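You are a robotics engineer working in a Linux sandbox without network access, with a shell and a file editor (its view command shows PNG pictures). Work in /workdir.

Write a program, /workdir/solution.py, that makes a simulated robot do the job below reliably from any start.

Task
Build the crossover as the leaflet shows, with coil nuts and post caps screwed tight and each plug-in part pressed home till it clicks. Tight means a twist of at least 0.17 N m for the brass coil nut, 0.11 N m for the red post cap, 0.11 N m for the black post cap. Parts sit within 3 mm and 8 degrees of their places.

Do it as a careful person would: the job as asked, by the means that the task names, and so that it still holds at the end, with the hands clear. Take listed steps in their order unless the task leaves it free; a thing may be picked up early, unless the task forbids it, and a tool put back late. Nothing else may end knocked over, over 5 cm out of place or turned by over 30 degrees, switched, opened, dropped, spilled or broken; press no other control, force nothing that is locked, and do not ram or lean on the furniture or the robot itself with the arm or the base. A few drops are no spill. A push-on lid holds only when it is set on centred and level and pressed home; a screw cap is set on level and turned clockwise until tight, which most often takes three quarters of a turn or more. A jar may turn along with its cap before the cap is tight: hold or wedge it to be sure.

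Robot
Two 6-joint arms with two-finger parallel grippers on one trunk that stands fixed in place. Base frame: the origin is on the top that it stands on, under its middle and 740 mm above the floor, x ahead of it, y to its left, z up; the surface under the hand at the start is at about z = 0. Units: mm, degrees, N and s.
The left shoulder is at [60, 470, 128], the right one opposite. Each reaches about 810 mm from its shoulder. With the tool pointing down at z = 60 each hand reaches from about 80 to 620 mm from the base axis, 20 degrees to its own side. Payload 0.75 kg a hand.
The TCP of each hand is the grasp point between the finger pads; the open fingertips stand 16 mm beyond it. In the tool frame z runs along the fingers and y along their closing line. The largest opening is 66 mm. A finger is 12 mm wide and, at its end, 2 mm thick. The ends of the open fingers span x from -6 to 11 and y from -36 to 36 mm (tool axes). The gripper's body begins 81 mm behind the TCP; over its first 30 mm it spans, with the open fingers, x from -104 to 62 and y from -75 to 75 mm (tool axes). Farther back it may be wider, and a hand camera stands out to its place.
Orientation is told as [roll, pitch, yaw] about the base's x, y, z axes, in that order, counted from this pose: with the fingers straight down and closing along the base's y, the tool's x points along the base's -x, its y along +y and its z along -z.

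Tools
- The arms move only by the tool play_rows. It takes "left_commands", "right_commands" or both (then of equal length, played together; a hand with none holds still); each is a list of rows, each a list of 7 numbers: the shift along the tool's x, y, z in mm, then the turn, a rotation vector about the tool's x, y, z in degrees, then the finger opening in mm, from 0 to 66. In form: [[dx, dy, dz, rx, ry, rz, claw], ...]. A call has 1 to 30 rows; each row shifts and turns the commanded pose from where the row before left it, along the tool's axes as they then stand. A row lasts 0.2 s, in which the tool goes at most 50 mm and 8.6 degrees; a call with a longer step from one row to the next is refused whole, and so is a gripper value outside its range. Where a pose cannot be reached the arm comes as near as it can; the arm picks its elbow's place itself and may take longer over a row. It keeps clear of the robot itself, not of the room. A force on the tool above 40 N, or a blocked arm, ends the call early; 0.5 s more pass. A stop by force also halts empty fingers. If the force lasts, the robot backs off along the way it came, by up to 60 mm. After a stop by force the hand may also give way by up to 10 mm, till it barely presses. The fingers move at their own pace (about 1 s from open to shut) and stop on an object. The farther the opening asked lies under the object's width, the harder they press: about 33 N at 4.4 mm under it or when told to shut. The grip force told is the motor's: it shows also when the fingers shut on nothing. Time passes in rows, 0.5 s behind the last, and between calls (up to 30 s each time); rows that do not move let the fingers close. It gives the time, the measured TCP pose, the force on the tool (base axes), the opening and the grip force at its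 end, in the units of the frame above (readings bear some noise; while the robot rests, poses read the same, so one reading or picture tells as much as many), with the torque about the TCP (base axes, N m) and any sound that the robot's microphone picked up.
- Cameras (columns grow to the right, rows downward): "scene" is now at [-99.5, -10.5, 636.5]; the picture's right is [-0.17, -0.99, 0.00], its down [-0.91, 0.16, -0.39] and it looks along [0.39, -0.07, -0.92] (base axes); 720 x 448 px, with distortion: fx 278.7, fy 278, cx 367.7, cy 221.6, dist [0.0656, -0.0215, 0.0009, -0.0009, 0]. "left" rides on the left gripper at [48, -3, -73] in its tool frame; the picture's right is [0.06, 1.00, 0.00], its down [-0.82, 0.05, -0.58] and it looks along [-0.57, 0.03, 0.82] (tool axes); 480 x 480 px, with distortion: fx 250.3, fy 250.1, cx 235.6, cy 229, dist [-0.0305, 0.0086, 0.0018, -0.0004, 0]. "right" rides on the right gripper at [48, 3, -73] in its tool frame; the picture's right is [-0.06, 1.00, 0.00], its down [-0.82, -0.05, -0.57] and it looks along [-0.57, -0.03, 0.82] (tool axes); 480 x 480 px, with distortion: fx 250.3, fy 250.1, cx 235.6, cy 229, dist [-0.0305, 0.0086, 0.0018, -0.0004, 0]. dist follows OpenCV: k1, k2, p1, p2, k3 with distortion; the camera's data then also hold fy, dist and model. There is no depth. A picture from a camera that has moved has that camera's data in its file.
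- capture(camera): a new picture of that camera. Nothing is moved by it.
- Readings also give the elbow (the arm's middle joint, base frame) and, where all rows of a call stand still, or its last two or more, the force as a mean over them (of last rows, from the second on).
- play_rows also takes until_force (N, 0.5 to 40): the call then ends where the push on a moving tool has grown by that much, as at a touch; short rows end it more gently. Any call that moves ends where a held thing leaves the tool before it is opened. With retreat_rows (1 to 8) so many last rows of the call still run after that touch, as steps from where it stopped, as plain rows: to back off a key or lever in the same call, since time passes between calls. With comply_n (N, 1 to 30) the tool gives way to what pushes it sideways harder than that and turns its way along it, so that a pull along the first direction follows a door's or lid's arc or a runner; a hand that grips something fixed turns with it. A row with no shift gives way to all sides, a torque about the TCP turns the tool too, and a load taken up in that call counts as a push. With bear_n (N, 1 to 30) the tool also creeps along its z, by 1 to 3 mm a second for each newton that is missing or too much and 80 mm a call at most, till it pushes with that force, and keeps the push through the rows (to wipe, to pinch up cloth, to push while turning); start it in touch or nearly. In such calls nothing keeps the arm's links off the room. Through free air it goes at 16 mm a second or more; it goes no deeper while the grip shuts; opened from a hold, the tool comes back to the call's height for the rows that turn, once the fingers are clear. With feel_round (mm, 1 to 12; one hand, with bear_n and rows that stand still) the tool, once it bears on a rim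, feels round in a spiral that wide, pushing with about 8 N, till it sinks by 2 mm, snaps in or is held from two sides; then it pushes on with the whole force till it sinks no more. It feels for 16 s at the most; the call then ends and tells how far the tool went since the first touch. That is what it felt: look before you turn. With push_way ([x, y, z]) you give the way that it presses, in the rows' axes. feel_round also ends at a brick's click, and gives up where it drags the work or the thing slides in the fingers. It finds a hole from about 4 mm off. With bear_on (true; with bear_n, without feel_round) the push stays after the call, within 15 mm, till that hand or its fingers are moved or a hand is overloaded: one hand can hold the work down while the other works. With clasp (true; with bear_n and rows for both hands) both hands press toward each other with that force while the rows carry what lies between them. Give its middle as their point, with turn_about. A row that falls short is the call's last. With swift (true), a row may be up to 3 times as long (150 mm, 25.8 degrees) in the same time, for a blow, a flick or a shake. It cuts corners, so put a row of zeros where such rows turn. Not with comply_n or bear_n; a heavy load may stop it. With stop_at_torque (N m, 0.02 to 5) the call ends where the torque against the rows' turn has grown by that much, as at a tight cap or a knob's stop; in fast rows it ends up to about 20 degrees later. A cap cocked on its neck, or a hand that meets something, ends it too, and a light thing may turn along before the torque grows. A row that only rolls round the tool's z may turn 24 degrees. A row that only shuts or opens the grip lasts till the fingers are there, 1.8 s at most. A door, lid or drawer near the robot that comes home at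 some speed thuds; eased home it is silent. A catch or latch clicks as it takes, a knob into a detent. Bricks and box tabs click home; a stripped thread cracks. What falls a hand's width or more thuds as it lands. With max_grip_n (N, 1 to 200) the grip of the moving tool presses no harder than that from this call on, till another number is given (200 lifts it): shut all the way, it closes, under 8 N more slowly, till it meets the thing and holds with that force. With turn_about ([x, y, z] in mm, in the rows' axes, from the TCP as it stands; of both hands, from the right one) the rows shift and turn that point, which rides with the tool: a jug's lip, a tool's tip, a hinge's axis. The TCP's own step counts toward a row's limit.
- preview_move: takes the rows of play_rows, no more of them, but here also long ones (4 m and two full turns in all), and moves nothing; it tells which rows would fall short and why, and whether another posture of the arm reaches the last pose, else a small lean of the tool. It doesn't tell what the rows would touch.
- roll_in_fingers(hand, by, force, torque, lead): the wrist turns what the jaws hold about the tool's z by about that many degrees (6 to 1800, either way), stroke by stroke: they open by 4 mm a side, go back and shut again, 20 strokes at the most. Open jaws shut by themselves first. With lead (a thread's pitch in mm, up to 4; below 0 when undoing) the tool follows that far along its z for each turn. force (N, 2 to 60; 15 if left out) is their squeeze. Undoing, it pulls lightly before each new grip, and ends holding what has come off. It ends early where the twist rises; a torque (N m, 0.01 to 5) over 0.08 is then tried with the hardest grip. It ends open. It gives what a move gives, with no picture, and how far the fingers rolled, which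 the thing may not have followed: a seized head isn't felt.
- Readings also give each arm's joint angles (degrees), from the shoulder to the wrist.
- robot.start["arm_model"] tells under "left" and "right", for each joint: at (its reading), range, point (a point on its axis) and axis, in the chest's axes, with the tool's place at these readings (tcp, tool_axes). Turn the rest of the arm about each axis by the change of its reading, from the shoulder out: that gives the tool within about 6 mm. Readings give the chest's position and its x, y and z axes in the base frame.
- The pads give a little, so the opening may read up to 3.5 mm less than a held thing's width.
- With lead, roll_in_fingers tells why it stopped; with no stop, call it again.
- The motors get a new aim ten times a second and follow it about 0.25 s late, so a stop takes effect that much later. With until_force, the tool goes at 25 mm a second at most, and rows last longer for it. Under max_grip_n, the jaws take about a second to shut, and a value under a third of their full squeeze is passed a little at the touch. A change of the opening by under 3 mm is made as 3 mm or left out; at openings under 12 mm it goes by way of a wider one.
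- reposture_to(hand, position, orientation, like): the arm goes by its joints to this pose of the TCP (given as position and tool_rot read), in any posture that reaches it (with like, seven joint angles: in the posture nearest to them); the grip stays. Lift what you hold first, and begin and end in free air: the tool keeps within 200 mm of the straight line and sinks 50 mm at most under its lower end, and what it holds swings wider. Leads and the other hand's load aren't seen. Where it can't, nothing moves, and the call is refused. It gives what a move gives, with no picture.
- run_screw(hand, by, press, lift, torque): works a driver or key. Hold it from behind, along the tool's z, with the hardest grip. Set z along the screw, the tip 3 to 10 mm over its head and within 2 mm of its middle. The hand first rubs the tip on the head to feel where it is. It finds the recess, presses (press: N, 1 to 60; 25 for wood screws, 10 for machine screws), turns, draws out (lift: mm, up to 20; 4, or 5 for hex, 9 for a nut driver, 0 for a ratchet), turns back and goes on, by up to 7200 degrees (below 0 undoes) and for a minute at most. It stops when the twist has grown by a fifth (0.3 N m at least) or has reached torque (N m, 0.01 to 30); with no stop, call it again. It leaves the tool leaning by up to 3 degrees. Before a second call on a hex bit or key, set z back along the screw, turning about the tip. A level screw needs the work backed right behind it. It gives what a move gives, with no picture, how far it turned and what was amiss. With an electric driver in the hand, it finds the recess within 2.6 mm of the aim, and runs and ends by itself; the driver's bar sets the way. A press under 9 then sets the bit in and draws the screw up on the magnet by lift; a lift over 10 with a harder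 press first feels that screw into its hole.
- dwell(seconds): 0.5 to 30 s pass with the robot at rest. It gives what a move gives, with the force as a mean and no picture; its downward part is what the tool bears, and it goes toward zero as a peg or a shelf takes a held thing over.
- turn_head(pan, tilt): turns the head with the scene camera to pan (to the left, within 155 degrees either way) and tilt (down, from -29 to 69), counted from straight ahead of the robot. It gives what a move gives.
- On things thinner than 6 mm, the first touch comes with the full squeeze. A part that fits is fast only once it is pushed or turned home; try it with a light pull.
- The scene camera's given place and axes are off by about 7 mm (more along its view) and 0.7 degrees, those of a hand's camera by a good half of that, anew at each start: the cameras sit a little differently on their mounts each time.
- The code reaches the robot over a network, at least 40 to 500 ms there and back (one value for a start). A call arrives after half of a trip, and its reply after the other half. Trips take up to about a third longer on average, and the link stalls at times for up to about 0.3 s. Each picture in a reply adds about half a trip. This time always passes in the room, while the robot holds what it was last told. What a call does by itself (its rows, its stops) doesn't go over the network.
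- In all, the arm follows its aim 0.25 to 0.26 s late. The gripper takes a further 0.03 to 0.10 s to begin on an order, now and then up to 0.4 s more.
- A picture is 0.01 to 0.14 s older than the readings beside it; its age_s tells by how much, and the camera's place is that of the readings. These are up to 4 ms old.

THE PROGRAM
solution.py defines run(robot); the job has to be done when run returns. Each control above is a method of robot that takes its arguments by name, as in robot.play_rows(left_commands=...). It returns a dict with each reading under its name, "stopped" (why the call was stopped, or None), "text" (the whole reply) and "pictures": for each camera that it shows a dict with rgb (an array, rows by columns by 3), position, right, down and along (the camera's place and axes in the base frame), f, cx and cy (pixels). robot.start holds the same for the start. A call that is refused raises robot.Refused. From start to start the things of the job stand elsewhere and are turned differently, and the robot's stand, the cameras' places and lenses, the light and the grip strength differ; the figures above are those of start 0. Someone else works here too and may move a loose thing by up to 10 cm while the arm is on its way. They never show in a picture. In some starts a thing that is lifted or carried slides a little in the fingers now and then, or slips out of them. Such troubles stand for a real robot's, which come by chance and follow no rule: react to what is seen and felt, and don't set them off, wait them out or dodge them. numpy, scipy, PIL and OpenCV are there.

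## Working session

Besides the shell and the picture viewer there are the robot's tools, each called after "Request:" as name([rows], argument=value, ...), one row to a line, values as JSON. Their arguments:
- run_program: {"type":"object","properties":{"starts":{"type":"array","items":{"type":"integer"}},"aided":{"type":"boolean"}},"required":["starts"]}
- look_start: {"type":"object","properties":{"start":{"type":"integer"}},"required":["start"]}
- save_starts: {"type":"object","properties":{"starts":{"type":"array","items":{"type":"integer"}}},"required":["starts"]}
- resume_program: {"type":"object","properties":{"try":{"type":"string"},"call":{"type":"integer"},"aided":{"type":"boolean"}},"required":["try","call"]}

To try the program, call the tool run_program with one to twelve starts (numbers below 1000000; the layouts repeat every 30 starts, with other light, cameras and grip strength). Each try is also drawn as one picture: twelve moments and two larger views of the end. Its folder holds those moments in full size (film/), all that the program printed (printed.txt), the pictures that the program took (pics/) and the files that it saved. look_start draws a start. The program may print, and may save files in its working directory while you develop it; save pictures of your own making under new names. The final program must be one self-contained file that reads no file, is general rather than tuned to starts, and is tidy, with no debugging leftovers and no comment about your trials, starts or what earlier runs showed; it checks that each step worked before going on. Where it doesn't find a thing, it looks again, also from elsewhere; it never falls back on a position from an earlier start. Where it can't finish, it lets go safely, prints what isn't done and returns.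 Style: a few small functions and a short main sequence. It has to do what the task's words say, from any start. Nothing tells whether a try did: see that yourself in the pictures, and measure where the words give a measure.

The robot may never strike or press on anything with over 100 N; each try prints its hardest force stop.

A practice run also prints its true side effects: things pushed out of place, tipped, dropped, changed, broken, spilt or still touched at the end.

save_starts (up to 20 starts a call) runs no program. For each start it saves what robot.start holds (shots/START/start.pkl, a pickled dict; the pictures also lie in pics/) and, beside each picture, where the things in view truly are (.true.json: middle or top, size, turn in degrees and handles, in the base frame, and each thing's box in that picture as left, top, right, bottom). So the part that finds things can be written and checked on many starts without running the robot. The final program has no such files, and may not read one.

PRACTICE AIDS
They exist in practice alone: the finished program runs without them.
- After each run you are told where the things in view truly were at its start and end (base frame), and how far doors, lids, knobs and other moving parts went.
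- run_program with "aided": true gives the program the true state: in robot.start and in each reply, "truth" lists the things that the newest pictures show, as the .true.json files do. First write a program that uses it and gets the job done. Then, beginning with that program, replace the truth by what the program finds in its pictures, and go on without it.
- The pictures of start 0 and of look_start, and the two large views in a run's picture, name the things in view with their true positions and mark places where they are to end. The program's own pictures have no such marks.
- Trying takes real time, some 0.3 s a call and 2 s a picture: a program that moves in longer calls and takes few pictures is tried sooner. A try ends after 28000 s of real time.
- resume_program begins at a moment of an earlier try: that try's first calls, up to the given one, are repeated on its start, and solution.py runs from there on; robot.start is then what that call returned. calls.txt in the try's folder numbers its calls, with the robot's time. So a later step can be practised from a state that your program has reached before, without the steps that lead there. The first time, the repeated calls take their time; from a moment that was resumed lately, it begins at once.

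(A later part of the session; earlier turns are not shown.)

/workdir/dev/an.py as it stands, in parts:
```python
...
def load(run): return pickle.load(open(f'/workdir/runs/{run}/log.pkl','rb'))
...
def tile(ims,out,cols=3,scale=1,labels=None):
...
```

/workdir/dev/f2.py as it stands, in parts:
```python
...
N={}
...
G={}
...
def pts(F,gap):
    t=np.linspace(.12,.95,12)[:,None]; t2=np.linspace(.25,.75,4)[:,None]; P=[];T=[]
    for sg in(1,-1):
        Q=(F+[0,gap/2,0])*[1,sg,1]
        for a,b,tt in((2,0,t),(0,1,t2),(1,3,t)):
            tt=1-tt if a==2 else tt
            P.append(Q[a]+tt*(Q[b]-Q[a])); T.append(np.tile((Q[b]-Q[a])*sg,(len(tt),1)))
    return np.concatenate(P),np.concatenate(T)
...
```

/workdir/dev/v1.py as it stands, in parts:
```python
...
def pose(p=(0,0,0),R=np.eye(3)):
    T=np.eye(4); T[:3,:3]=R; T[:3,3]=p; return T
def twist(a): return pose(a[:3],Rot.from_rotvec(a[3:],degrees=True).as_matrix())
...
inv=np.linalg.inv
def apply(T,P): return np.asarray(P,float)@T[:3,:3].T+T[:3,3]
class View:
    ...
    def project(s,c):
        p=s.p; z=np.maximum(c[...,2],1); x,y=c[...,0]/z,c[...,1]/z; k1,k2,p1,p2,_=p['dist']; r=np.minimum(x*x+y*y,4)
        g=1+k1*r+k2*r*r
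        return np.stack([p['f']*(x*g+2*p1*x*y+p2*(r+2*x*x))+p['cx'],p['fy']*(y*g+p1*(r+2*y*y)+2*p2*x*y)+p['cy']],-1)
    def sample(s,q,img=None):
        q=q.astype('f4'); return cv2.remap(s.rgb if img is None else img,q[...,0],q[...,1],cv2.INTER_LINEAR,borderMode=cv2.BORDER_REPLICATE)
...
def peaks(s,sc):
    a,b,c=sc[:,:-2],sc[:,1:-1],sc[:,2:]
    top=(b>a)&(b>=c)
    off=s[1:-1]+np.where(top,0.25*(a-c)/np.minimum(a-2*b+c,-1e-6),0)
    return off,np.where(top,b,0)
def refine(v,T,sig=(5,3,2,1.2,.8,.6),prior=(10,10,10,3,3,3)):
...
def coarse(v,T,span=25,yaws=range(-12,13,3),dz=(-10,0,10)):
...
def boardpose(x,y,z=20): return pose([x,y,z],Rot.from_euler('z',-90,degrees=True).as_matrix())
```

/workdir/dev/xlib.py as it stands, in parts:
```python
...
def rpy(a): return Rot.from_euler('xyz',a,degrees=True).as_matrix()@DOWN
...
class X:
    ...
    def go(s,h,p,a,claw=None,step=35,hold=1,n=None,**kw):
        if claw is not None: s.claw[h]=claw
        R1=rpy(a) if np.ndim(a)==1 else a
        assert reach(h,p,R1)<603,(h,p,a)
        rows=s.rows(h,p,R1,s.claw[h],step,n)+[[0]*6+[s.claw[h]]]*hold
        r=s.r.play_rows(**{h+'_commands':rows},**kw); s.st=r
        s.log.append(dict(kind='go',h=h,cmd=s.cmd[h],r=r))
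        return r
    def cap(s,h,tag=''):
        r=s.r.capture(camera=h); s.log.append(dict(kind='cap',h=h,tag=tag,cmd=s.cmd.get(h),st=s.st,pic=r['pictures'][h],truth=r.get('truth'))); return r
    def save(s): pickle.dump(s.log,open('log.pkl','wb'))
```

View /workdir/pics/a.png

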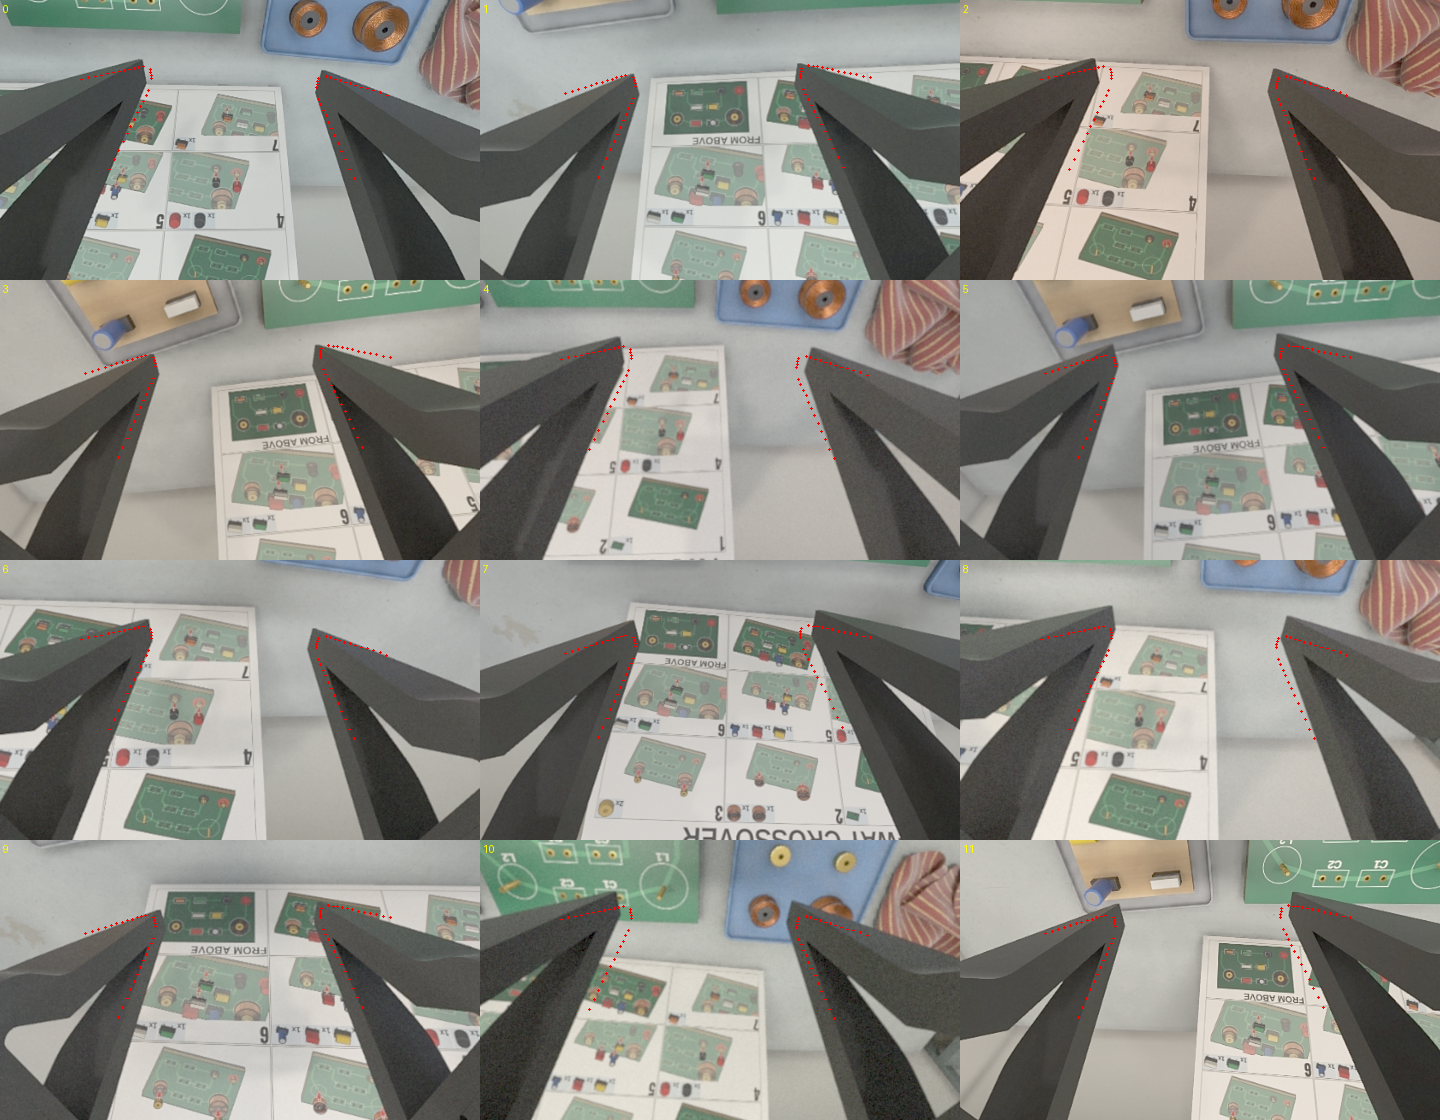

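```bash
cd /workdir/dev; cat > f3.py <<'EOF'
from f2 import *
F=np.array([[5.5,.5,16],[-4,.5,16],[10,16,-12.],[-6,0,-30.]])
X=np.zeros((len(G),6))
def cam(h,x): return pose(x[:3])@N[h]@twist([0,0,0,*x[3:]])
def meas(v,T,P,Tn,span):
    q=v.project(apply(T,P)); t=v.project(apply(T,P+.001*Tn))-q; t/=np.linalg.norm(t,axis=1)[:,None]; n=np.c_[t[:,1],-t[:,0]]
    s=np.arange(-span-3,span+3.01,.5); g=q[:,None]+s[None,:,None]*n[:,None]
    pr=(sum(v.sample(g+k*t[:,None]) for k in(-1,0,1))/3).mean(2)
    sc=np.maximum(pr[:,8:-4]-pr[:,4:-8],0)*np.exp(-(pr[:,:-12]/50)**4)/100
    off,h=peaks(s[6:-6],sc); k=np.argmax(h*np.exp(-.5*(off/span*1.5)**2),1); r=np.arange(len(k))
    return q+n*off[r,k][:,None],n,h[r,k]>.08
for span in (20,12,6,3,2,2):
    M=[meas(v,inv(cam(h,X[g])),*pts(F,gap),span) for g,h,v,gap in obs]
    def res(a):
        F_=a[:12].reshape(4,3); X_=a[12:].reshape(-1,6)
        r=[((v.project(apply(inv(cam(h,X_[g])),pts(F_,gap)[0]))-m[0])*m[1]).sum(1)*m[2] for (g,h,v,gap),m in zip(obs,M)]
        return np.r_[np.concatenate(r),(X_/[8,8,8,.5,.5,.5]).ravel(),(F_[2:,2]-[-12,-30])]
    S=lil_matrix((len(obs)*56+X.size+2,12+X.size)); S[:,:12]=1
    for k,o in enumerate(obs): S[k*56:k*56+56,12+6*o[0]:18+6*o[0]]=1
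    for k in range(X.size): S[len(obs)*56+k,12+k]=1
    r=least_squares(res,np.r_[F.ravel(),X.ravel()],jac_sparsity=S,loss='soft_l1',f_scale=span/4,max_nfev=25,x_scale='jac')
    F=r.x[:12].reshape(4,3); X=r.x[12:].reshape(-1,6)
    e=r.fun[:len(obs)*56].reshape(-1,56)
    print(span,np.round(F,2).tolist(),np.mean([m[2].mean() for m in M]),np.std(e))
print(np.round(e.mean(0),2))
print(np.round(X.mean(0),2),np.round(X.std(0),2),np.round(X[::2].mean(0),2),np.round(X[1::2].mean(0),2),abs(X).max(0))
for s in(0,3,5):
    for h in N: print(s,h,np.round(X[G[s,h]],2))
pickle.dump((F,X,G,N),open('f3.pkl','wb'))
EOF
time python3 f3.py
```

```text
left [ 47.64   -2.742 -72.981 -28.102 -26.443  83.649] [0.207 0.255 0.158 0.047 0.05  0.034]
right [ 47.283   2.318 -73.343 -26.888 -28.548  90.218] [0.687 0.467 0.23  0.046 0.05  0.036]
20 [[0.78, 3.04, 31.21], [-6.34, 4.34, 44.39], [-7.18, 76.14, -17.54], [1.37, -1.98, -75.34]] 0.15 2.7205083885828736
12 [[-6.34, 3.73, 41.68], [-8.08, 5.1, 47.14], [-9.5, 77.5, -13.6], [0.02, -0.82, -32.69]] 0.13506493506493503 1.7578138150947824
6 [[-12.28, 9.09, 53.48], [-6.43, 4.44, 38.3], [-19.01, 101.59, -12.54], [4.08, -2.14, -63.62]] 0.13230519480519481 0.8912242338843352
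3 [[-3.49, 3.15, 30.73], [-5.35, 4.58, 33.78], [-4.53, 55.4, -12.01], [1.43, 0.68, -29.43]] 0.0672077922077922 0.32694786018611677
2 [[6.13, -2.39, 15.17], [-8.98, 7.49, 54.44], [8.03, 20.65, -11.9], [3.71, -0.25, -30.02]] 0.050811688311688315 0.1656337182693743
2 [[5.7, -2.48, 17.64], [-9.83, 8.01, 58.88], [9.96, 16.97, -11.99], [4.99, -0.37, -30.03]] 0.04935064935064936 0.15610106230615728
[-0.    0.02 -0.01  0.01 -0.02  0.02 -0.    0.   -0.    0.   -0.03  0.01
  0.    0.   -0.    0.    0.01 -0.01  0.01 -0.   -0.   -0.01  0.03  0.02
 -0.02 -0.02  0.01 -0.   -0.   -0.01 -0.    0.    0.    0.   -0.   -0.
  0.    0.    0.   -0.    0.02 -0.01  0.    0.02  0.01  0.   -0.01  0.04
 -0.03  0.03  0.02  0.05  0.03 -0.04 -0.01  0.  ]
[ 0.14  0.55 -0.29  0.08 -0.02 -0.04] [4.23 3.27 4.66 0.82 0.21 0.59] [-0.51 -0.35  0.79 -0.05 -0.04 -0.02] [ 0.78  1.46 -1.38  0.2  -0.   -0.06] [12.98038559  9.88429657 26.71982913  7.21346485  1.47286923  4.79044538]
0 left [0.   0.28 3.89 0.04 0.04 0.03]
0 right [ 4.53  0.63 11.65 -0.06 -0.08 -0.1 ]
3 left [-0.47  2.02  0.69  0.06  0.08 -0.93]
3 right [ 12.98   0.82 -18.88   0.28   0.72   1.25]
5 left [-2.37  1.8  -6.98 -0.16 -0.2  -0.1 ]
5 right [-5.04  1.95 -4.72  7.21 -0.77 -4.79]
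real	0m27.778s
user	0m27.629s
sys	0m0.344s
```

```bash
cd /workdir/dev; sed -i 's/n=np.c_\[t\[:,1\],-t\[:,0\]\]/n=-np.c_[t[:,1],-t[:,0]]/' f3.py; time python3 f3.py
```

```text
left [ 47.64   -2.742 -72.981 -28.102 -26.443  83.649] [0.207 0.255 0.158 0.047 0.05  0.034]
right [ 47.283   2.318 -73.343 -26.888 -28.548  90.218] [0.687 0.467 0.23  0.046 0.05  0.036]
20 [[6.26, 1.14, 25.87], [-3.48, 0.45, 20.57], [16.43, 30.62, -37.58], [-14.73, 2.82, -32.57]] 0.9793831168831167 3.4045038224054145
12 [[8.57, 0.29, 15.42], [-1.45, 0.01, 15.09], [11.42, 9.45, 1.12], [-19.17, 4.91, -33.65]] 0.9399350649350648 2.4831409738745176
6 [[8.22, 0.42, 16.28], [-1.38, -0.16, 14.85], [15.26, 21.0, -19.14], [-9.78, 2.28, -8.67]] 0.9728896103896105 0.5209292709590548
3 [[8.9, 0.21, 15.73], [-1.08, -0.13, 14.89], [13.67, 14.15, -12.05], [-17.26, 4.56, -29.81]] 0.8170454545454542 0.3473287917439113
2 [[8.69, 0.37, 16.74], [-1.06, -0.15, 15.35], [14.13, 14.05, -11.98], [-18.01, 4.67, -30.25]] 0.9542207792207793 0.18614059454803691
2 [[8.67, 0.38, 16.55], [-1.08, -0.15, 15.16], [14.11, 13.9, -12.01], [-17.85, 4.61, -30.01]] 0.9602272727272727 0.18238328096060522
[ 0.03  0.04 -0.03 -0.05 -0.03 -0.04 -0.03 -0.    0.03 -0.01  0.02  0.04
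  0.01 -0.01 -0.03 -0.03 -0.02  0.   -0.02  0.02 -0.    0.01 -0.02 -0.03
  0.03  0.02 -0.01  0.03  0.07  0.1  -0.03 -0.05 -0.05 -0.04 -0.02 -0.02
 -0.   -0.01 -0.03  0.02 -0.04 -0.01  0.    0.01  0.01  0.    0.    0.02
  0.01  0.01 -0.   -0.02 -0.02 -0.02  0.   -0.01]
[ 0.06  0.35  0.   -0.01  0.04 -0.01] [3.69 2.6  3.57 0.19 0.36 0.28] [-0.84 -0.4   0.6  -0.02  0.25 -0.1 ] [ 0.96  1.1  -0.6   0.   -0.17  0.08] [10.37723208  6.69040015  9.91943966  0.66052777  2.25417676  1.1734082 ]
0 left [ 0.84  0.52  4.19 -0.43  0.49 -0.18]
0 right [ 5.51  1.01 -2.82  0.01 -0.1   0.44]
3 left [ 4.04  1.58 -4.07 -0.23  0.17 -0.05]
3 right [-2.64 -2.33  3.66 -0.08 -0.33 -0.2 ]
5 left [-0.92  3.53  0.21 -0.33  0.55  0.23]
5 right [ 0.31 -2.63 -0.35 -0.14 -0.45  0.51]
real	0m31.225s
user	0m31.126s
sys	0m0.292s
```

```bash
cd /workdir/dev; cat > b4.py <<'EOF'
from an import *
from v1 import *
out=pickle.load(open('b2.pkl','rb'))
ims=[]
for name,c in (('L1',(-88,36)),('L2',(90,36)),('P+',(-105,-52)),('P-',(-48,-52))):
    cand=[]
    for o in out:
        cp=inv(o['T'])[:3,3]; d=cp-[*c,20]; v=View(o['e']['pic'])
        q=v.project(apply(o['T'],[[*c,0],[*c,45]]))
        el=np.degrees(np.arctan2(np.hypot(*d[:2]),d[2]))
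        if (q>15).all() and (q<465).all() and (q[:,1]<200).all(): cand.append((np.linalg.norm(d)/np.sin(np.radians(el))**2,el,o,v,d))
    cand.sort(key=lambda x:x[0])
    for _,el,o,v,d in cand[:3]:
        side=np.cross([0,0,1],d); side/=np.linalg.norm(side)
        a,z=np.meshgrid(np.arange(-160,161)/8,np.arange(400,-80,-1)/8)
        P=np.array([*c,0])+a[...,None]*side+z[...,None]*[0,0,1]
        im=v.sample(v.project(apply(o['T'],P))); im=(255*(im/255)**.7).astype('u1')
        for k in range(0,50,5): im[400-k*8 if k else 400,::5]=(255,0,255) if k%10==0 else (255,255,255)
        for k in(-3,3): im[::5,160+k*8]=(255,255,255)
        cv2.putText(im,f'{name} {el:.0f}',(5,30),0,.6,(255,255,0),2); ims.append(im)
tile(ims,'a.png',6)
EOF
python3 b4.py
```

```text
(no output)
```

View /workdir/pics/a.png

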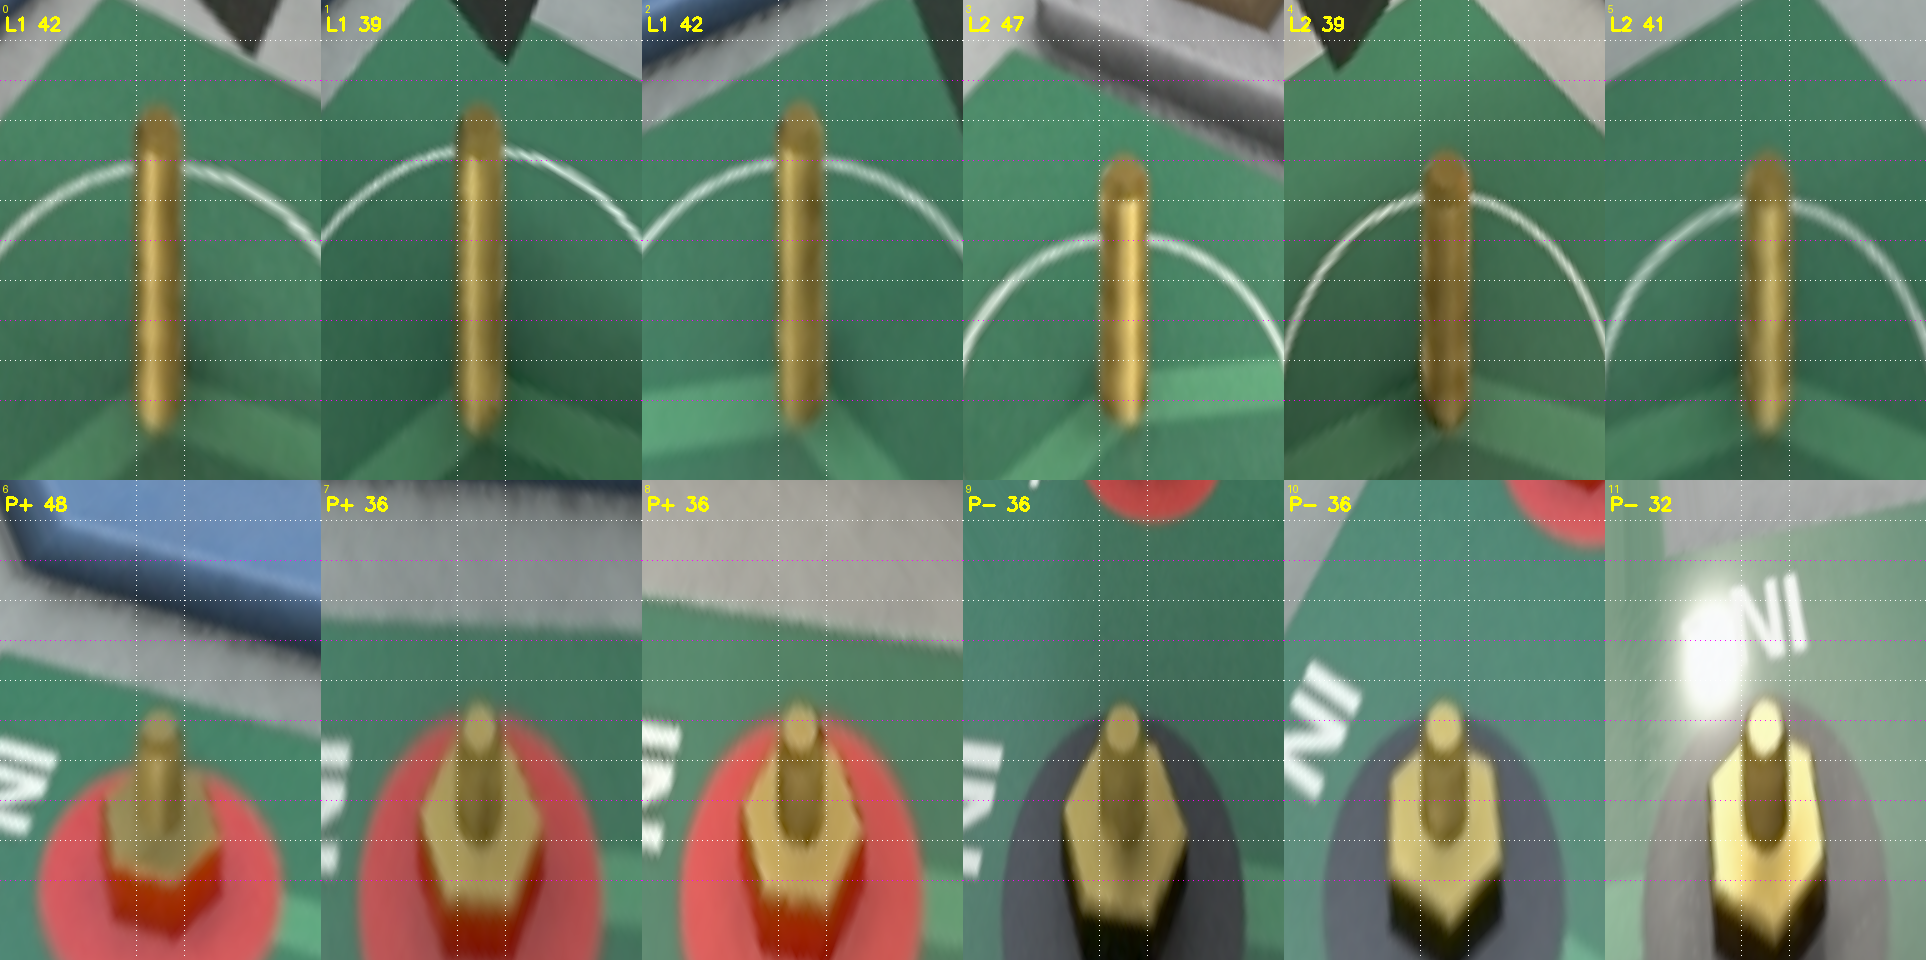

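```bash
cd /workdir
cat > dev/e3.py <<'EOF'
def run(robot):
    x=X(robot)
    B=np.array([t for t in robot.start['truth'] if t['name']=='crossover board'][0]['centre'])*[1,1,0]
    h='right'; x.go('left',[300,330,220],[0,0,0])
    a=[0,0,0]; p=B+[20,-40,90]
    def show(tag):
        r=x.st; c=x.cap(h,tag)['pictures'][h]
        print(tag,np.round(x.cmd[h][0]-p,1),'read',np.round(np.array(r[h+'_position'])-p,1),r[h+'_tool_rot'],'F',r[h+'_contact_force'],'cam',np.round(c['position']-p-[-47.3,2.3,73.3],1))
    x.go(h,p+[0,0,30],a); x.go(h,p,a,hold=2); show('down')
    x.go(h,p,a,hold=5); show('wait')
    for ax in range(3):
        for d in (1,2,3,4,5,6,5,4,3,2,1,0,-1,-2,-3,0):
            x.go(h,p+np.eye(3)[ax]*d,a,hold=1); show(f'ax{ax}')
    rng=np.random.default_rng(0)
    for amp in (6,10):
      for k in range(6):
        q=p+np.r_[rng.uniform(-2,2,2),0]; rows=[]
        for i in range(12):
            d=amp*(1-i/12)*(-1)**i*np.array([1,0,1.])*.8
            rows+=x.rows(h,q+d,rpy(a),66,n=1)
        rows+=x.rows(h,q,rpy(a),66,n=1)
        x.st=robot.play_rows(right_commands=rows); show(f'dither{amp}')
    for k in range(8):
        q=p+np.r_[rng.uniform(-2,2,2),0]
        rows=x.rows(h,q+[-8,0,15],rpy(a),66,n=2)+x.rows(h,q,rpy(a),66,n=4)
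        x.st=robot.play_rows(right_commands=rows); show('again')
    x.save()
EOF
cat dev/xlib.py dev/e3.py > solution.py
```

```text
(no output)
```

Request:
run_program(starts=[0], aided=true)

```text
start 0: the program ran to its end; ended at 142 s after 142 calls; force stops 0; side effects: none; picture: runs/006_start0/film.png
truly, at the start (base frame, mm): large coil middle [359.0, 322.0, 18.0], turned -93.0 degrees; small coil middle [355.0, 234.0, 15.0], turned -93.0 degrees; brass coil nut middle [287.0, 323.0, 12.0], turned -93.0 degrees; brass coil nut middle [283.0, 243.0, 12.0], turned -93.0 degrees; blue plug-in capacitor middle [338.0, -288.0, 37.0], turned -86.0 degrees; red capacitor middle [215.0, -296.0, 32.0], turned -86.0 degrees; yellow capacitor middle [276.0, -292.0, 27.0], turned -86.0 degrees; white resistor middle [333.0, -208.0, 25.0], turned -86.0 degrees; green resistor middle [209.0, -216.0, 24.0], turned -86.0 degrees; orange fuse middle [271.0, -212.0, 27.0], turned -86.0 degrees; red post cap middle [223.0, 246.0, 15.0], turned -93.0 degrees; black post cap middle [227.0, 326.0, 15.0], turned -93.0 degrees; crossover board middle [290.0, 25.0, 29.0], turned -90.0 degrees; crossover leaflet middle [554.0, 11.0, 133.0], turned -89.0 degrees; grey parts tray middle [274.0, -252.0, 10.0], turned -86.0 degrees; blue parts tray middle [297.0, 283.0, 7.0], turned -93.0 degrees
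truly, at the end (base frame, mm): large coil middle [359.0, 322.0, 18.0], turned -93.0 degrees; small coil middle [355.0, 234.0, 15.0], turned -93.0 degrees; brass coil nut middle [287.0, 323.0, 12.0], turned -93.0 degrees; brass coil nut middle [283.0, 243.0, 12.0], turned -93.0 degrees; blue plug-in capacitor middle [338.0, -288.0, 37.0], turned -86.0 degrees; red capacitor middle [215.0, -296.0, 32.0], turned -86.0 degrees; yellow capacitor middle [276.0, -292.0, 27.0], turned -86.0 degrees; white resistor middle [333.0, -208.0, 25.0], turned -86.0 degrees; green resistor middle [209.0, -216.0, 24.0], turned -86.0 degrees; orange fuse middle [271.0, -212.0, 27.0], turned -86.0 degrees; red post cap middle [223.0, 246.0, 15.0], turned -93.0 degrees; black post cap middle [227.0, 326.0, 15.0], turned -93.0 degrees; crossover board middle [290.0, 25.0, 29.0], turned -90.0 degrees; blue parts tray middle [297.0, 283.0, 7.0], turned -93.0 degrees; crossover leaflet middle [554.0, 11.0, 133.0], turned -89.0 degrees; grey parts tray middle [274.0, -252.0, 10.0], turned -86.0 degrees
.4, 0.0, -0.1] F [2.5, 3.3, 1.1] cam [ 0.9  0.7 -1.4]
ax2 [ 0.  0. -1.] read [ 0.5 -0.2 -1.7] [-0.4, 0.0, -0.1] F [2.4, 3.0, 0.8] cam [ 1.   0.8 -1.7]
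ax2 [ 0.  0. -2.] read [ 0.5  0.1 -1.9] [-0.3, -0.1, -0.1] F [0.9, 3.4, 0.9] cam [ 0.9  1.1 -2.1]
ax2 [ 0.  0. -3.] read [ 0.4  0.1 -2.2] [-0.3, -0.1, -0.1] F [1.9, 2.7, 2.4] cam [ 0.9  1.  -2.4]
ax2 [0. 0. 0.] read [ 0.3  0.  -2.4] [-0.3, -0.1, -0.1] F [0.1, 0.5, 0.0] cam [ 0.7  1.  -2.5]
dither6 [ 0.5 -0.9  0. ] read [ 0.6 -1.3 -2.9] [-0.5, 0.1, -0.1] F [1.3, 3.2, 1.1] cam [ 0.8  0.1 -3. ]
dither6 [-1.8 -1.9  0. ] read [-1.8 -2.2 -6.7] [-0.8, 0.2, -0.1] F [1.1, 1.7, -0.1] cam [-1.2 -0.3 -6.4]
dither6 [1.3 1.7 0. ] read [1.1 1.4 3. ] [0.1, -0.2, -0.1] F [-0.1, -0.5, 1.6] cam [1.1 2.3 2.9]
dither6 [0.4 0.9 0. ] read [0.4 0.7 0.5] [-0.2, -0.1, -0.1] F [1.2, 0.3, -0.1] cam [0.7 1.6 0.3]
dither6 [0.2 1.7 0. ] read [-0.2  1.3  0.2] [-0.1, -0.1, -0.1] F [-1.9, -2.9, -0.4] cam [ 0.2  2.  -0.1]
dither6 [ 1.3 -2.   0. ] read [ 0.7 -2.7 -5.4] [-0.7, 0.2, -0.1] F [0.1, -0.5, -1.1] cam [ 1.3 -1.4 -5.4]
dither10 [ 1.4 -1.9  0. ] read [ 1.6 -2.  -3.4] [-0.5, 0.1, -0.1] F [-0.5, -0.1, -0.4] cam [ 1.9 -0.9 -3.4]
dither10 [ 0.9 -1.3  0. ] read [ 1.1 -2.2 -4.6] [-0.5, 0.1, -0.1] F [-1.5, -1.6, 0.1] cam [ 1.5 -0.8 -4.4]
dither10 [1.5 0.2 0. ] read [1.7 0.1 0.4] [-0.2, -0.1, -0.1] F [1.1, 0.9, 0.8] cam [1.8 0.8 0.3]
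dither10 [-0.8 -0.3  0. ] read [-0.2 -0.3 -1. ] [-0.4, 0.0, -0.1] F [0.9, 2.3, 1.3] cam [ 0.3  0.9 -1.2]
dither10 [-1.9 -1.5  0. ] read [-2.6 -2.5 -7.4] [-0.9, 0.3, -0.1] F [-0.1, 0.7, -0.3] cam [-1.6 -0.8 -7.1]
dither10 [0.7 0.6 0. ] read [ 0.4 -0.3 -0.6] [-0.3, -0.1, -0.1] F [-2.1, -1.0, -0.1] cam [ 0.9  0.7 -1.1]
again [ 0.5 -0.5  0. ] read [-0.6  0.3 -0.3] [-0.3, -0.1, -0.1] F [0.1, 2.3, 0.4] cam [-0.2  1.3 -0.5]
again [2.  1.9 0. ] read [-0.2  1.   3.5] [-0.2, -0.1, -0.1] F [-1.4, -4.8, -1.4] cam [-0.1  1.8  3.4]
again [0.7 0.6 0. ] read [0.1 2.2 3.3] [0.1, -0.3, -0.1] F [1.4, 1.2, 2.0] cam [0.3 2.6 3.1]
again [ 0.8 -0.4  0. ] read [-0.3  0.  -0.5] [-0.2, -0.1, -0.1] F [1.1, 2.6, 1.2] cam [ 0.3  1.2 -0.8]
again [-1.5  0.9  0. ] read [-2.9  0.6 -0.5] [-0.5, 0.0, -0.1] F [-0.7, -1.7, 0.1] cam [-2.4  1.8 -0.5]
again [ 0.1 -0.8  0. ] read [-0.7  0.4 -0.8] [-0.2, -0.1, -0.1] F [2.1, 2.8, 0.4] cam [-0.6  1.5 -1.1]
again [-0.1  1.6  0. ] read [-2.3  1.9  2.5] [-0.2, -0.1, -0.1] F [-1.9, -1.2, 1.2] cam [-1.7  2.4  2.6]
again [ 1.7 -0.6  0. ] read [0.7 0.3 0.2] [-0.1, -0.2, -0.1] F [1.6, 2.9, 0.7] cam [ 1.1  1.2 -0.2]
```

```bash
cd /workdir; head -50 runs/006_start0/printed.txt | cut -c1-120; cd dev; cat > b5.py <<'EOF'
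from an import *
from v1 import *
B=boardpose(290,25,22.6); C=None; E=[]
for e in load('006_start0'):
    if e['kind']!='cap': continue
    v=View(e['pic'])
    T=coarse(v,inv(v.read)@B) if C is None else inv(C@v.read)@B
    T,info=refine(v,T); cam=B@inv(T)
    if C is None: C=cam@inv(v.read)
    N=twist([47.28,2.32,-73.34,-26.89,-28.55,90.22])
    a=cam@inv(N); b=C@v.read@inv(N)
    E.append(np.r_[a[:3,3]-b[:3,3],Rot.from_matrix(a[:3,:3]@b[:3,:3].T).as_rotvec(degrees=True)])
E=np.array(E); print(np.round(E.std(0),2)); print(np.round(E[::4],2))
EOF
python3 b5.py
```

```text
down [0. 0. 0.] read [-0.3 -0.3  7.6] [0.6, -0.5, -0.1] F [0.2, 0.5, 1.0] cam [-0.6 -0.5  7.1]
wait [0. 0. 0.] read [-0.3 -0.5  6.7] [0.5, -0.4, -0.1] F [0.8, 0.2, 2.1] cam [-0.4 -0.3  6.4]
ax0 [1. 0. 0.] read [-0.7 -0.5  5.3] [0.4, -0.3, -0.1] F [-1.6, -3.1, -0.2] cam [-0.5 -0.1  4.8]
ax0 [2. 0. 0.] read [-0.2 -0.3  4.3] [0.3, -0.3, -0.1] F [-2.2, -5.3, -1.0] cam [-0.1 -0.3  4. ]
ax0 [3. 0. 0.] read [ 0.5 -0.1  3.4] [0.3, -0.3, -0.1] F [-3.1, -3.6, -1.2] cam [0.4 0.6 3.1]
ax0 [4. 0. 0.] read [ 1.7 -0.4  3.3] [0.3, -0.3, -0.1] F [-3.8, -4.9, -1.3] cam [1.9 0.1 3.3]
ax0 [5. 0. 0.] read [ 3.2 -0.5  3.8] [0.3, -0.3, -0.1] F [-3.5, -5.4, -0.8] cam [3.3 0.  3.3]
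ax0 [6. 0. 0.] read [3.8 0.3 4.1] [0.3, -0.3, -0.1] F [-3.2, -4.7, -0.2] cam [3.9 0.7 3.8]
ax0 [5. 0. 0.] read [4.  0.4 4.2] [0.3, -0.3, -0.1] F [-2.0, -3.6, -1.2] cam [4.  0.8 3.8]
ax0 [4. 0. 0.] read [4.2 0.5 4.2] [0.3, -0.3, -0.1] F [-1.8, -2.9, -0.6] cam [4.1 0.9 3.9]
ax0 [3. 0. 0.] read [4.1 0.6 4.1] [0.3, -0.3, -0.1] F [-0.2, -2.2, -0.4] cam [4.1 1.  3.7]
ax0 [2. 0. 0.] read [3.5 0.1 2.7] [0.2, -0.2, -0.1] F [1.8, 1.7, 1.1] cam [3.6 0.7 2.4]
ax0 [1. 0. 0.] read [2.8 0.4 2.5] [0.1, -0.2, -0.1] F [-0.1, -0.3, 0.9] cam [2.9 0.9 2.2]
ax0 [0. 0. 0.] read [2.1 0.6 2.1] [0.1, -0.2, -0.1] F [0.8, -0.4, 0.8] cam [2.4 1.1 1.9]
ax0 [-1.  0.  0.] read [0.2 0.1 0.5] [-0.2, -0.1, -0.1] F [1.2, 2.1, 1.1] cam [0.5 1.1 0.3]
ax0 [-2.  0.  0.] read [-0.4  0.2  0.2] [-0.2, 0.0, -0.1] F [1.4, 2.9, 0.7] cam [-0.1  1.2  0. ]
ax0 [-3.  0.  0.] read [-1.2  0.2 -0.4] [-0.3, 0.0, -0.1] F [1.5, 2.2, 1.5] cam [-1.   1.5 -0.5]
ax0 [0. 0. 0.] read [-0.9 -0.1 -0.6] [-0.3, 0.0, -0.1] F [-0.4, -1.1, 0.5] cam [-0.6  1.3 -0.6]
ax1 [0. 1. 0.] read [-0.8  0.  -0.5] [-0.3, 0.0, -0.1] F [-1.6, -2.0, -0.9] cam [-0.5  1.3 -0.5]
ax1 [0. 2. 0.] read [-0.2  1.   1.2] [-0.1, -0.1, -0.1] F [-2.1, -4.0, -1.4] cam [0.1 2.  1.3]
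ax1 [0. 3. 0.] read [-0.1  1.2  1.4] [0.0, -0.2, -0.1] F [-3.0, -4.1, -1.2] cam [0.2 2.2 1.5]
ax1 [0. 4. 0.] read [0.3 2.3 3.6] [0.1, -0.3, -0.1] F [-2.8, -6.2, -0.3] cam [0.6 3.  3.4]
ax1 [0. 5. 0.] read [0.5 3.  4.7] [0.3, -0.3, -0.1] F [-2.9, -5.2, -0.9] cam [0.5 3.6 4.7]
ax1 [0. 6. 0.] read [0.7 4.1 4.3] [0.3, -0.3, -0.1] F [-3.0, -4.8, -0.7] cam [0.7 4.6 3.9]
ax1 [0. 5. 0.] read [0.7 4.3 4.3] [0.3, -0.3, -0.1] F [-1.3, -2.3, 0.3] cam [0.7 4.8 3.9]
ax1 [0. 4. 0.] read [0.7 4.3 4.2] [0.2, -0.3, -0.1] F [-1.0, -1.5, 0.5] cam [0.6 4.8 3.8]
ax1 [0. 3. 0.] read [0.2 3.2 2.4] [0.0, -0.2, -0.1] F [1.4, 2.3, 0.7] cam [0.3 4.1 2.2]
ax1 [0. 2. 0.] read [-0.2  2.1  0.2] [-0.2, -0.1, -0.1] F [1.0, 2.6, 0.2] cam [0.2 3.3 0.1]
ax1 [0. 1. 0.] read [-0.2  2.  -0.6] [-0.2, -0.1, -0.1] F [1.4, 3.1, 1.0] cam [ 0.2  3.  -0.7]
ax1 [0. 0. 0.] read [-0.3  0.9 -2. ] [-0.5, 0.1, -0.1] F [1.4, 2.5, 0.5] cam [-0.   2.  -1.9]
ax1 [ 0. -1.  0.] read [ 0.  -0.8 -4.7] [-0.7, 0.2, -0.1] F [2.7, 3.2, 0.7] cam [ 0.7  0.6 -4.3]
ax1 [ 0. -2.  0.] read [-0.2 -1.4 -5.4] [-0.8, 0.2, -0.1] F [1.8, 3.7, 0.4] cam [ 0.2  0.2 -5.1]
ax1 [ 0. -3.  0.] read [-0.8 -2.3 -6.6] [-0.9, 0.3, -0.1] F [2.2, 4.3, 0.1] cam [ 0.3 -0.2 -6.3]
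ax1 [0. 0. 0.] read [-0.7 -2.3 -6.5] [-0.9, 0.3, -0.2] F [-1.3, -2.0, -1.6] cam [ 0.3 -0.3 -6.1]
ax2 [0. 0. 1.] read [-0.4 -2.2 -6.1] [-0.8, 0.3, -0.2] F [-1.1, -2.3, -1.6] cam [ 0.4 -0.3 -5.7]
ax2 [0. 0. 2.] read [-0.1 -1.4 -4.2] [-0.7, 0.2, -0.2] F [-1.8, -2.7, -0.8] cam [ 0.5  0.3 -3.9]
ax2 [0. 0. 3.] read [ 0.1 -1.3 -2.6] [-0.7, 0.2, -0.1] F [-2.4, -3.2, -1.9] cam [ 0.7  0.4 -2.3]
ax2 [0. 0. 4.] read [ 0.2 -1.  -2.2] [-0.7, 0.2, -0.1] F [-0.4, -1.5, -0.7] cam [ 0.7  0.6 -1.8]
ax2 [0. 0. 5.] read [-0.1 -1.5 -1.8] [-0.8, 0.2, -0.1] F [0.6, -1.5, -0.5] cam [ 0.8  0.3 -1.3]
ax2 [0. 0. 6.] read [-0.1 -1.5 -1.4] [-0.8, 0.2, -0.1] F [-0.9, -1.9, -1.0] cam [ 0.8  0.4 -0.9]
ax2 [0. 0. 5.] read [-0.1 -1.2 -1. ] [-0.7, 0.2, -0.1] F [-0.3, -0.2, 0.1] cam [ 0.6  0.4 -0.7]
ax2 [0. 0. 4.] read [-0.1 -1.1 -0.7] [-0.7, 0.2, -0.1] F [0.1, 0.1, -0.1] cam [ 0.6  0.5 -0.5]
ax2 [0. 0. 3.] read [-0.1 -1.  -0.6] [-0.7, 0.2, -0.1] F [0.7, 0.4, 0.9] cam [ 0.6  0.5 -0.4]
ax2 [0. 0. 2.] read [-0.1 -0.9 -0.5] [-0.6, 0.1, -0.1] F [0.0, 2.3, 0.1] cam [ 0.6  0.6 -0.4]
ax2 [0. 0. 1.] read [ 0.3 -0.7 -0.5] [-0.5, 0.1, -0.1] F [1.2, 2.0, 0.8] cam [ 0.6  0.6 -0.6]
ax2 [0. 0. 0.] read [ 0.4 -0.4 -1.4] [-0.4, 0.0, -0.1] F [2.5, 3.3, 1.1] cam [ 0.9  0.7 -1.4]
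ax2 [ 0.  0. -1.] read [ 0.5 -0.2 -1.7] [-0.4, 0.0, -0.1] F [2.4, 3.0, 0.8] cam [ 1.   0.8 -1.7]
ax2 [ 0.  0. -2.] read [ 0.5  0.1 -1.9] [-0.3, -0.1, -0.1] F [0.9, 3.4, 0.9] cam [ 0.9  1.1 -2.1]
ax2 [ 0.  0. -3.] read [ 0.4  0.1 -2.2] [-0.3, -0.1, -0.1] F [1.9, 2.7, 2.4] cam [ 0.9  1.  -2.4]
ax2 [0. 0. 0.] read [ 0.3  0.  -2.4] [-0.3, -0.1, -0.1] F [0.1, 0.5, 0.0] cam [ 0.7  1.  -2.5]
[0.27 0.18 0.16 0.02 0.03 0.05]
[[ 0.    0.    0.   -0.   -0.    0.  ]
 [-0.42 -0.12 -0.1  -0.03 -0.02  0.03]
 [-0.69 -0.19 -0.35 -0.06 -0.08 -0.04]
 [-0.81 -0.12 -0.28 -0.03 -0.05  0.01]
 [-0.67 -0.01 -0.07 -0.04 -0.02  0.05]
 [-0.74 -0.05 -0.16 -0.02  0.01  0.01]
 [-0.57 -0.2   0.07  0.   -0.06 -0.04]
 [-0.97  0.17  0.1  -0.05 -0.04  0.03]
 [-1.37  0.07 -0.45 -0.06  0.02  0.14]
 [-0.94  0.2  -0.25 -0.07 -0.    0.07]
 [-0.81  0.12 -0.2  -0.07 -0.04  0.04]
 [-0.75  0.33 -0.01 -0.07 -0.04  0.04]
 [-1.14  0.25 -0.11 -0.06 -0.04  0.06]
 [-0.51  0.03 -0.28 -0.03 -0.04 -0.01]
 [-1.08  0.38 -0.18 -0.08 -0.04  0.09]
 [-1.52  0.51  0.04 -0.06  0.05  0.17]
 [-0.52  0.06 -0.13 -0.02 -0.06  0.  ]
 [-0.34  0.15 -0.03  0.   -0.02 -0.01]]
```

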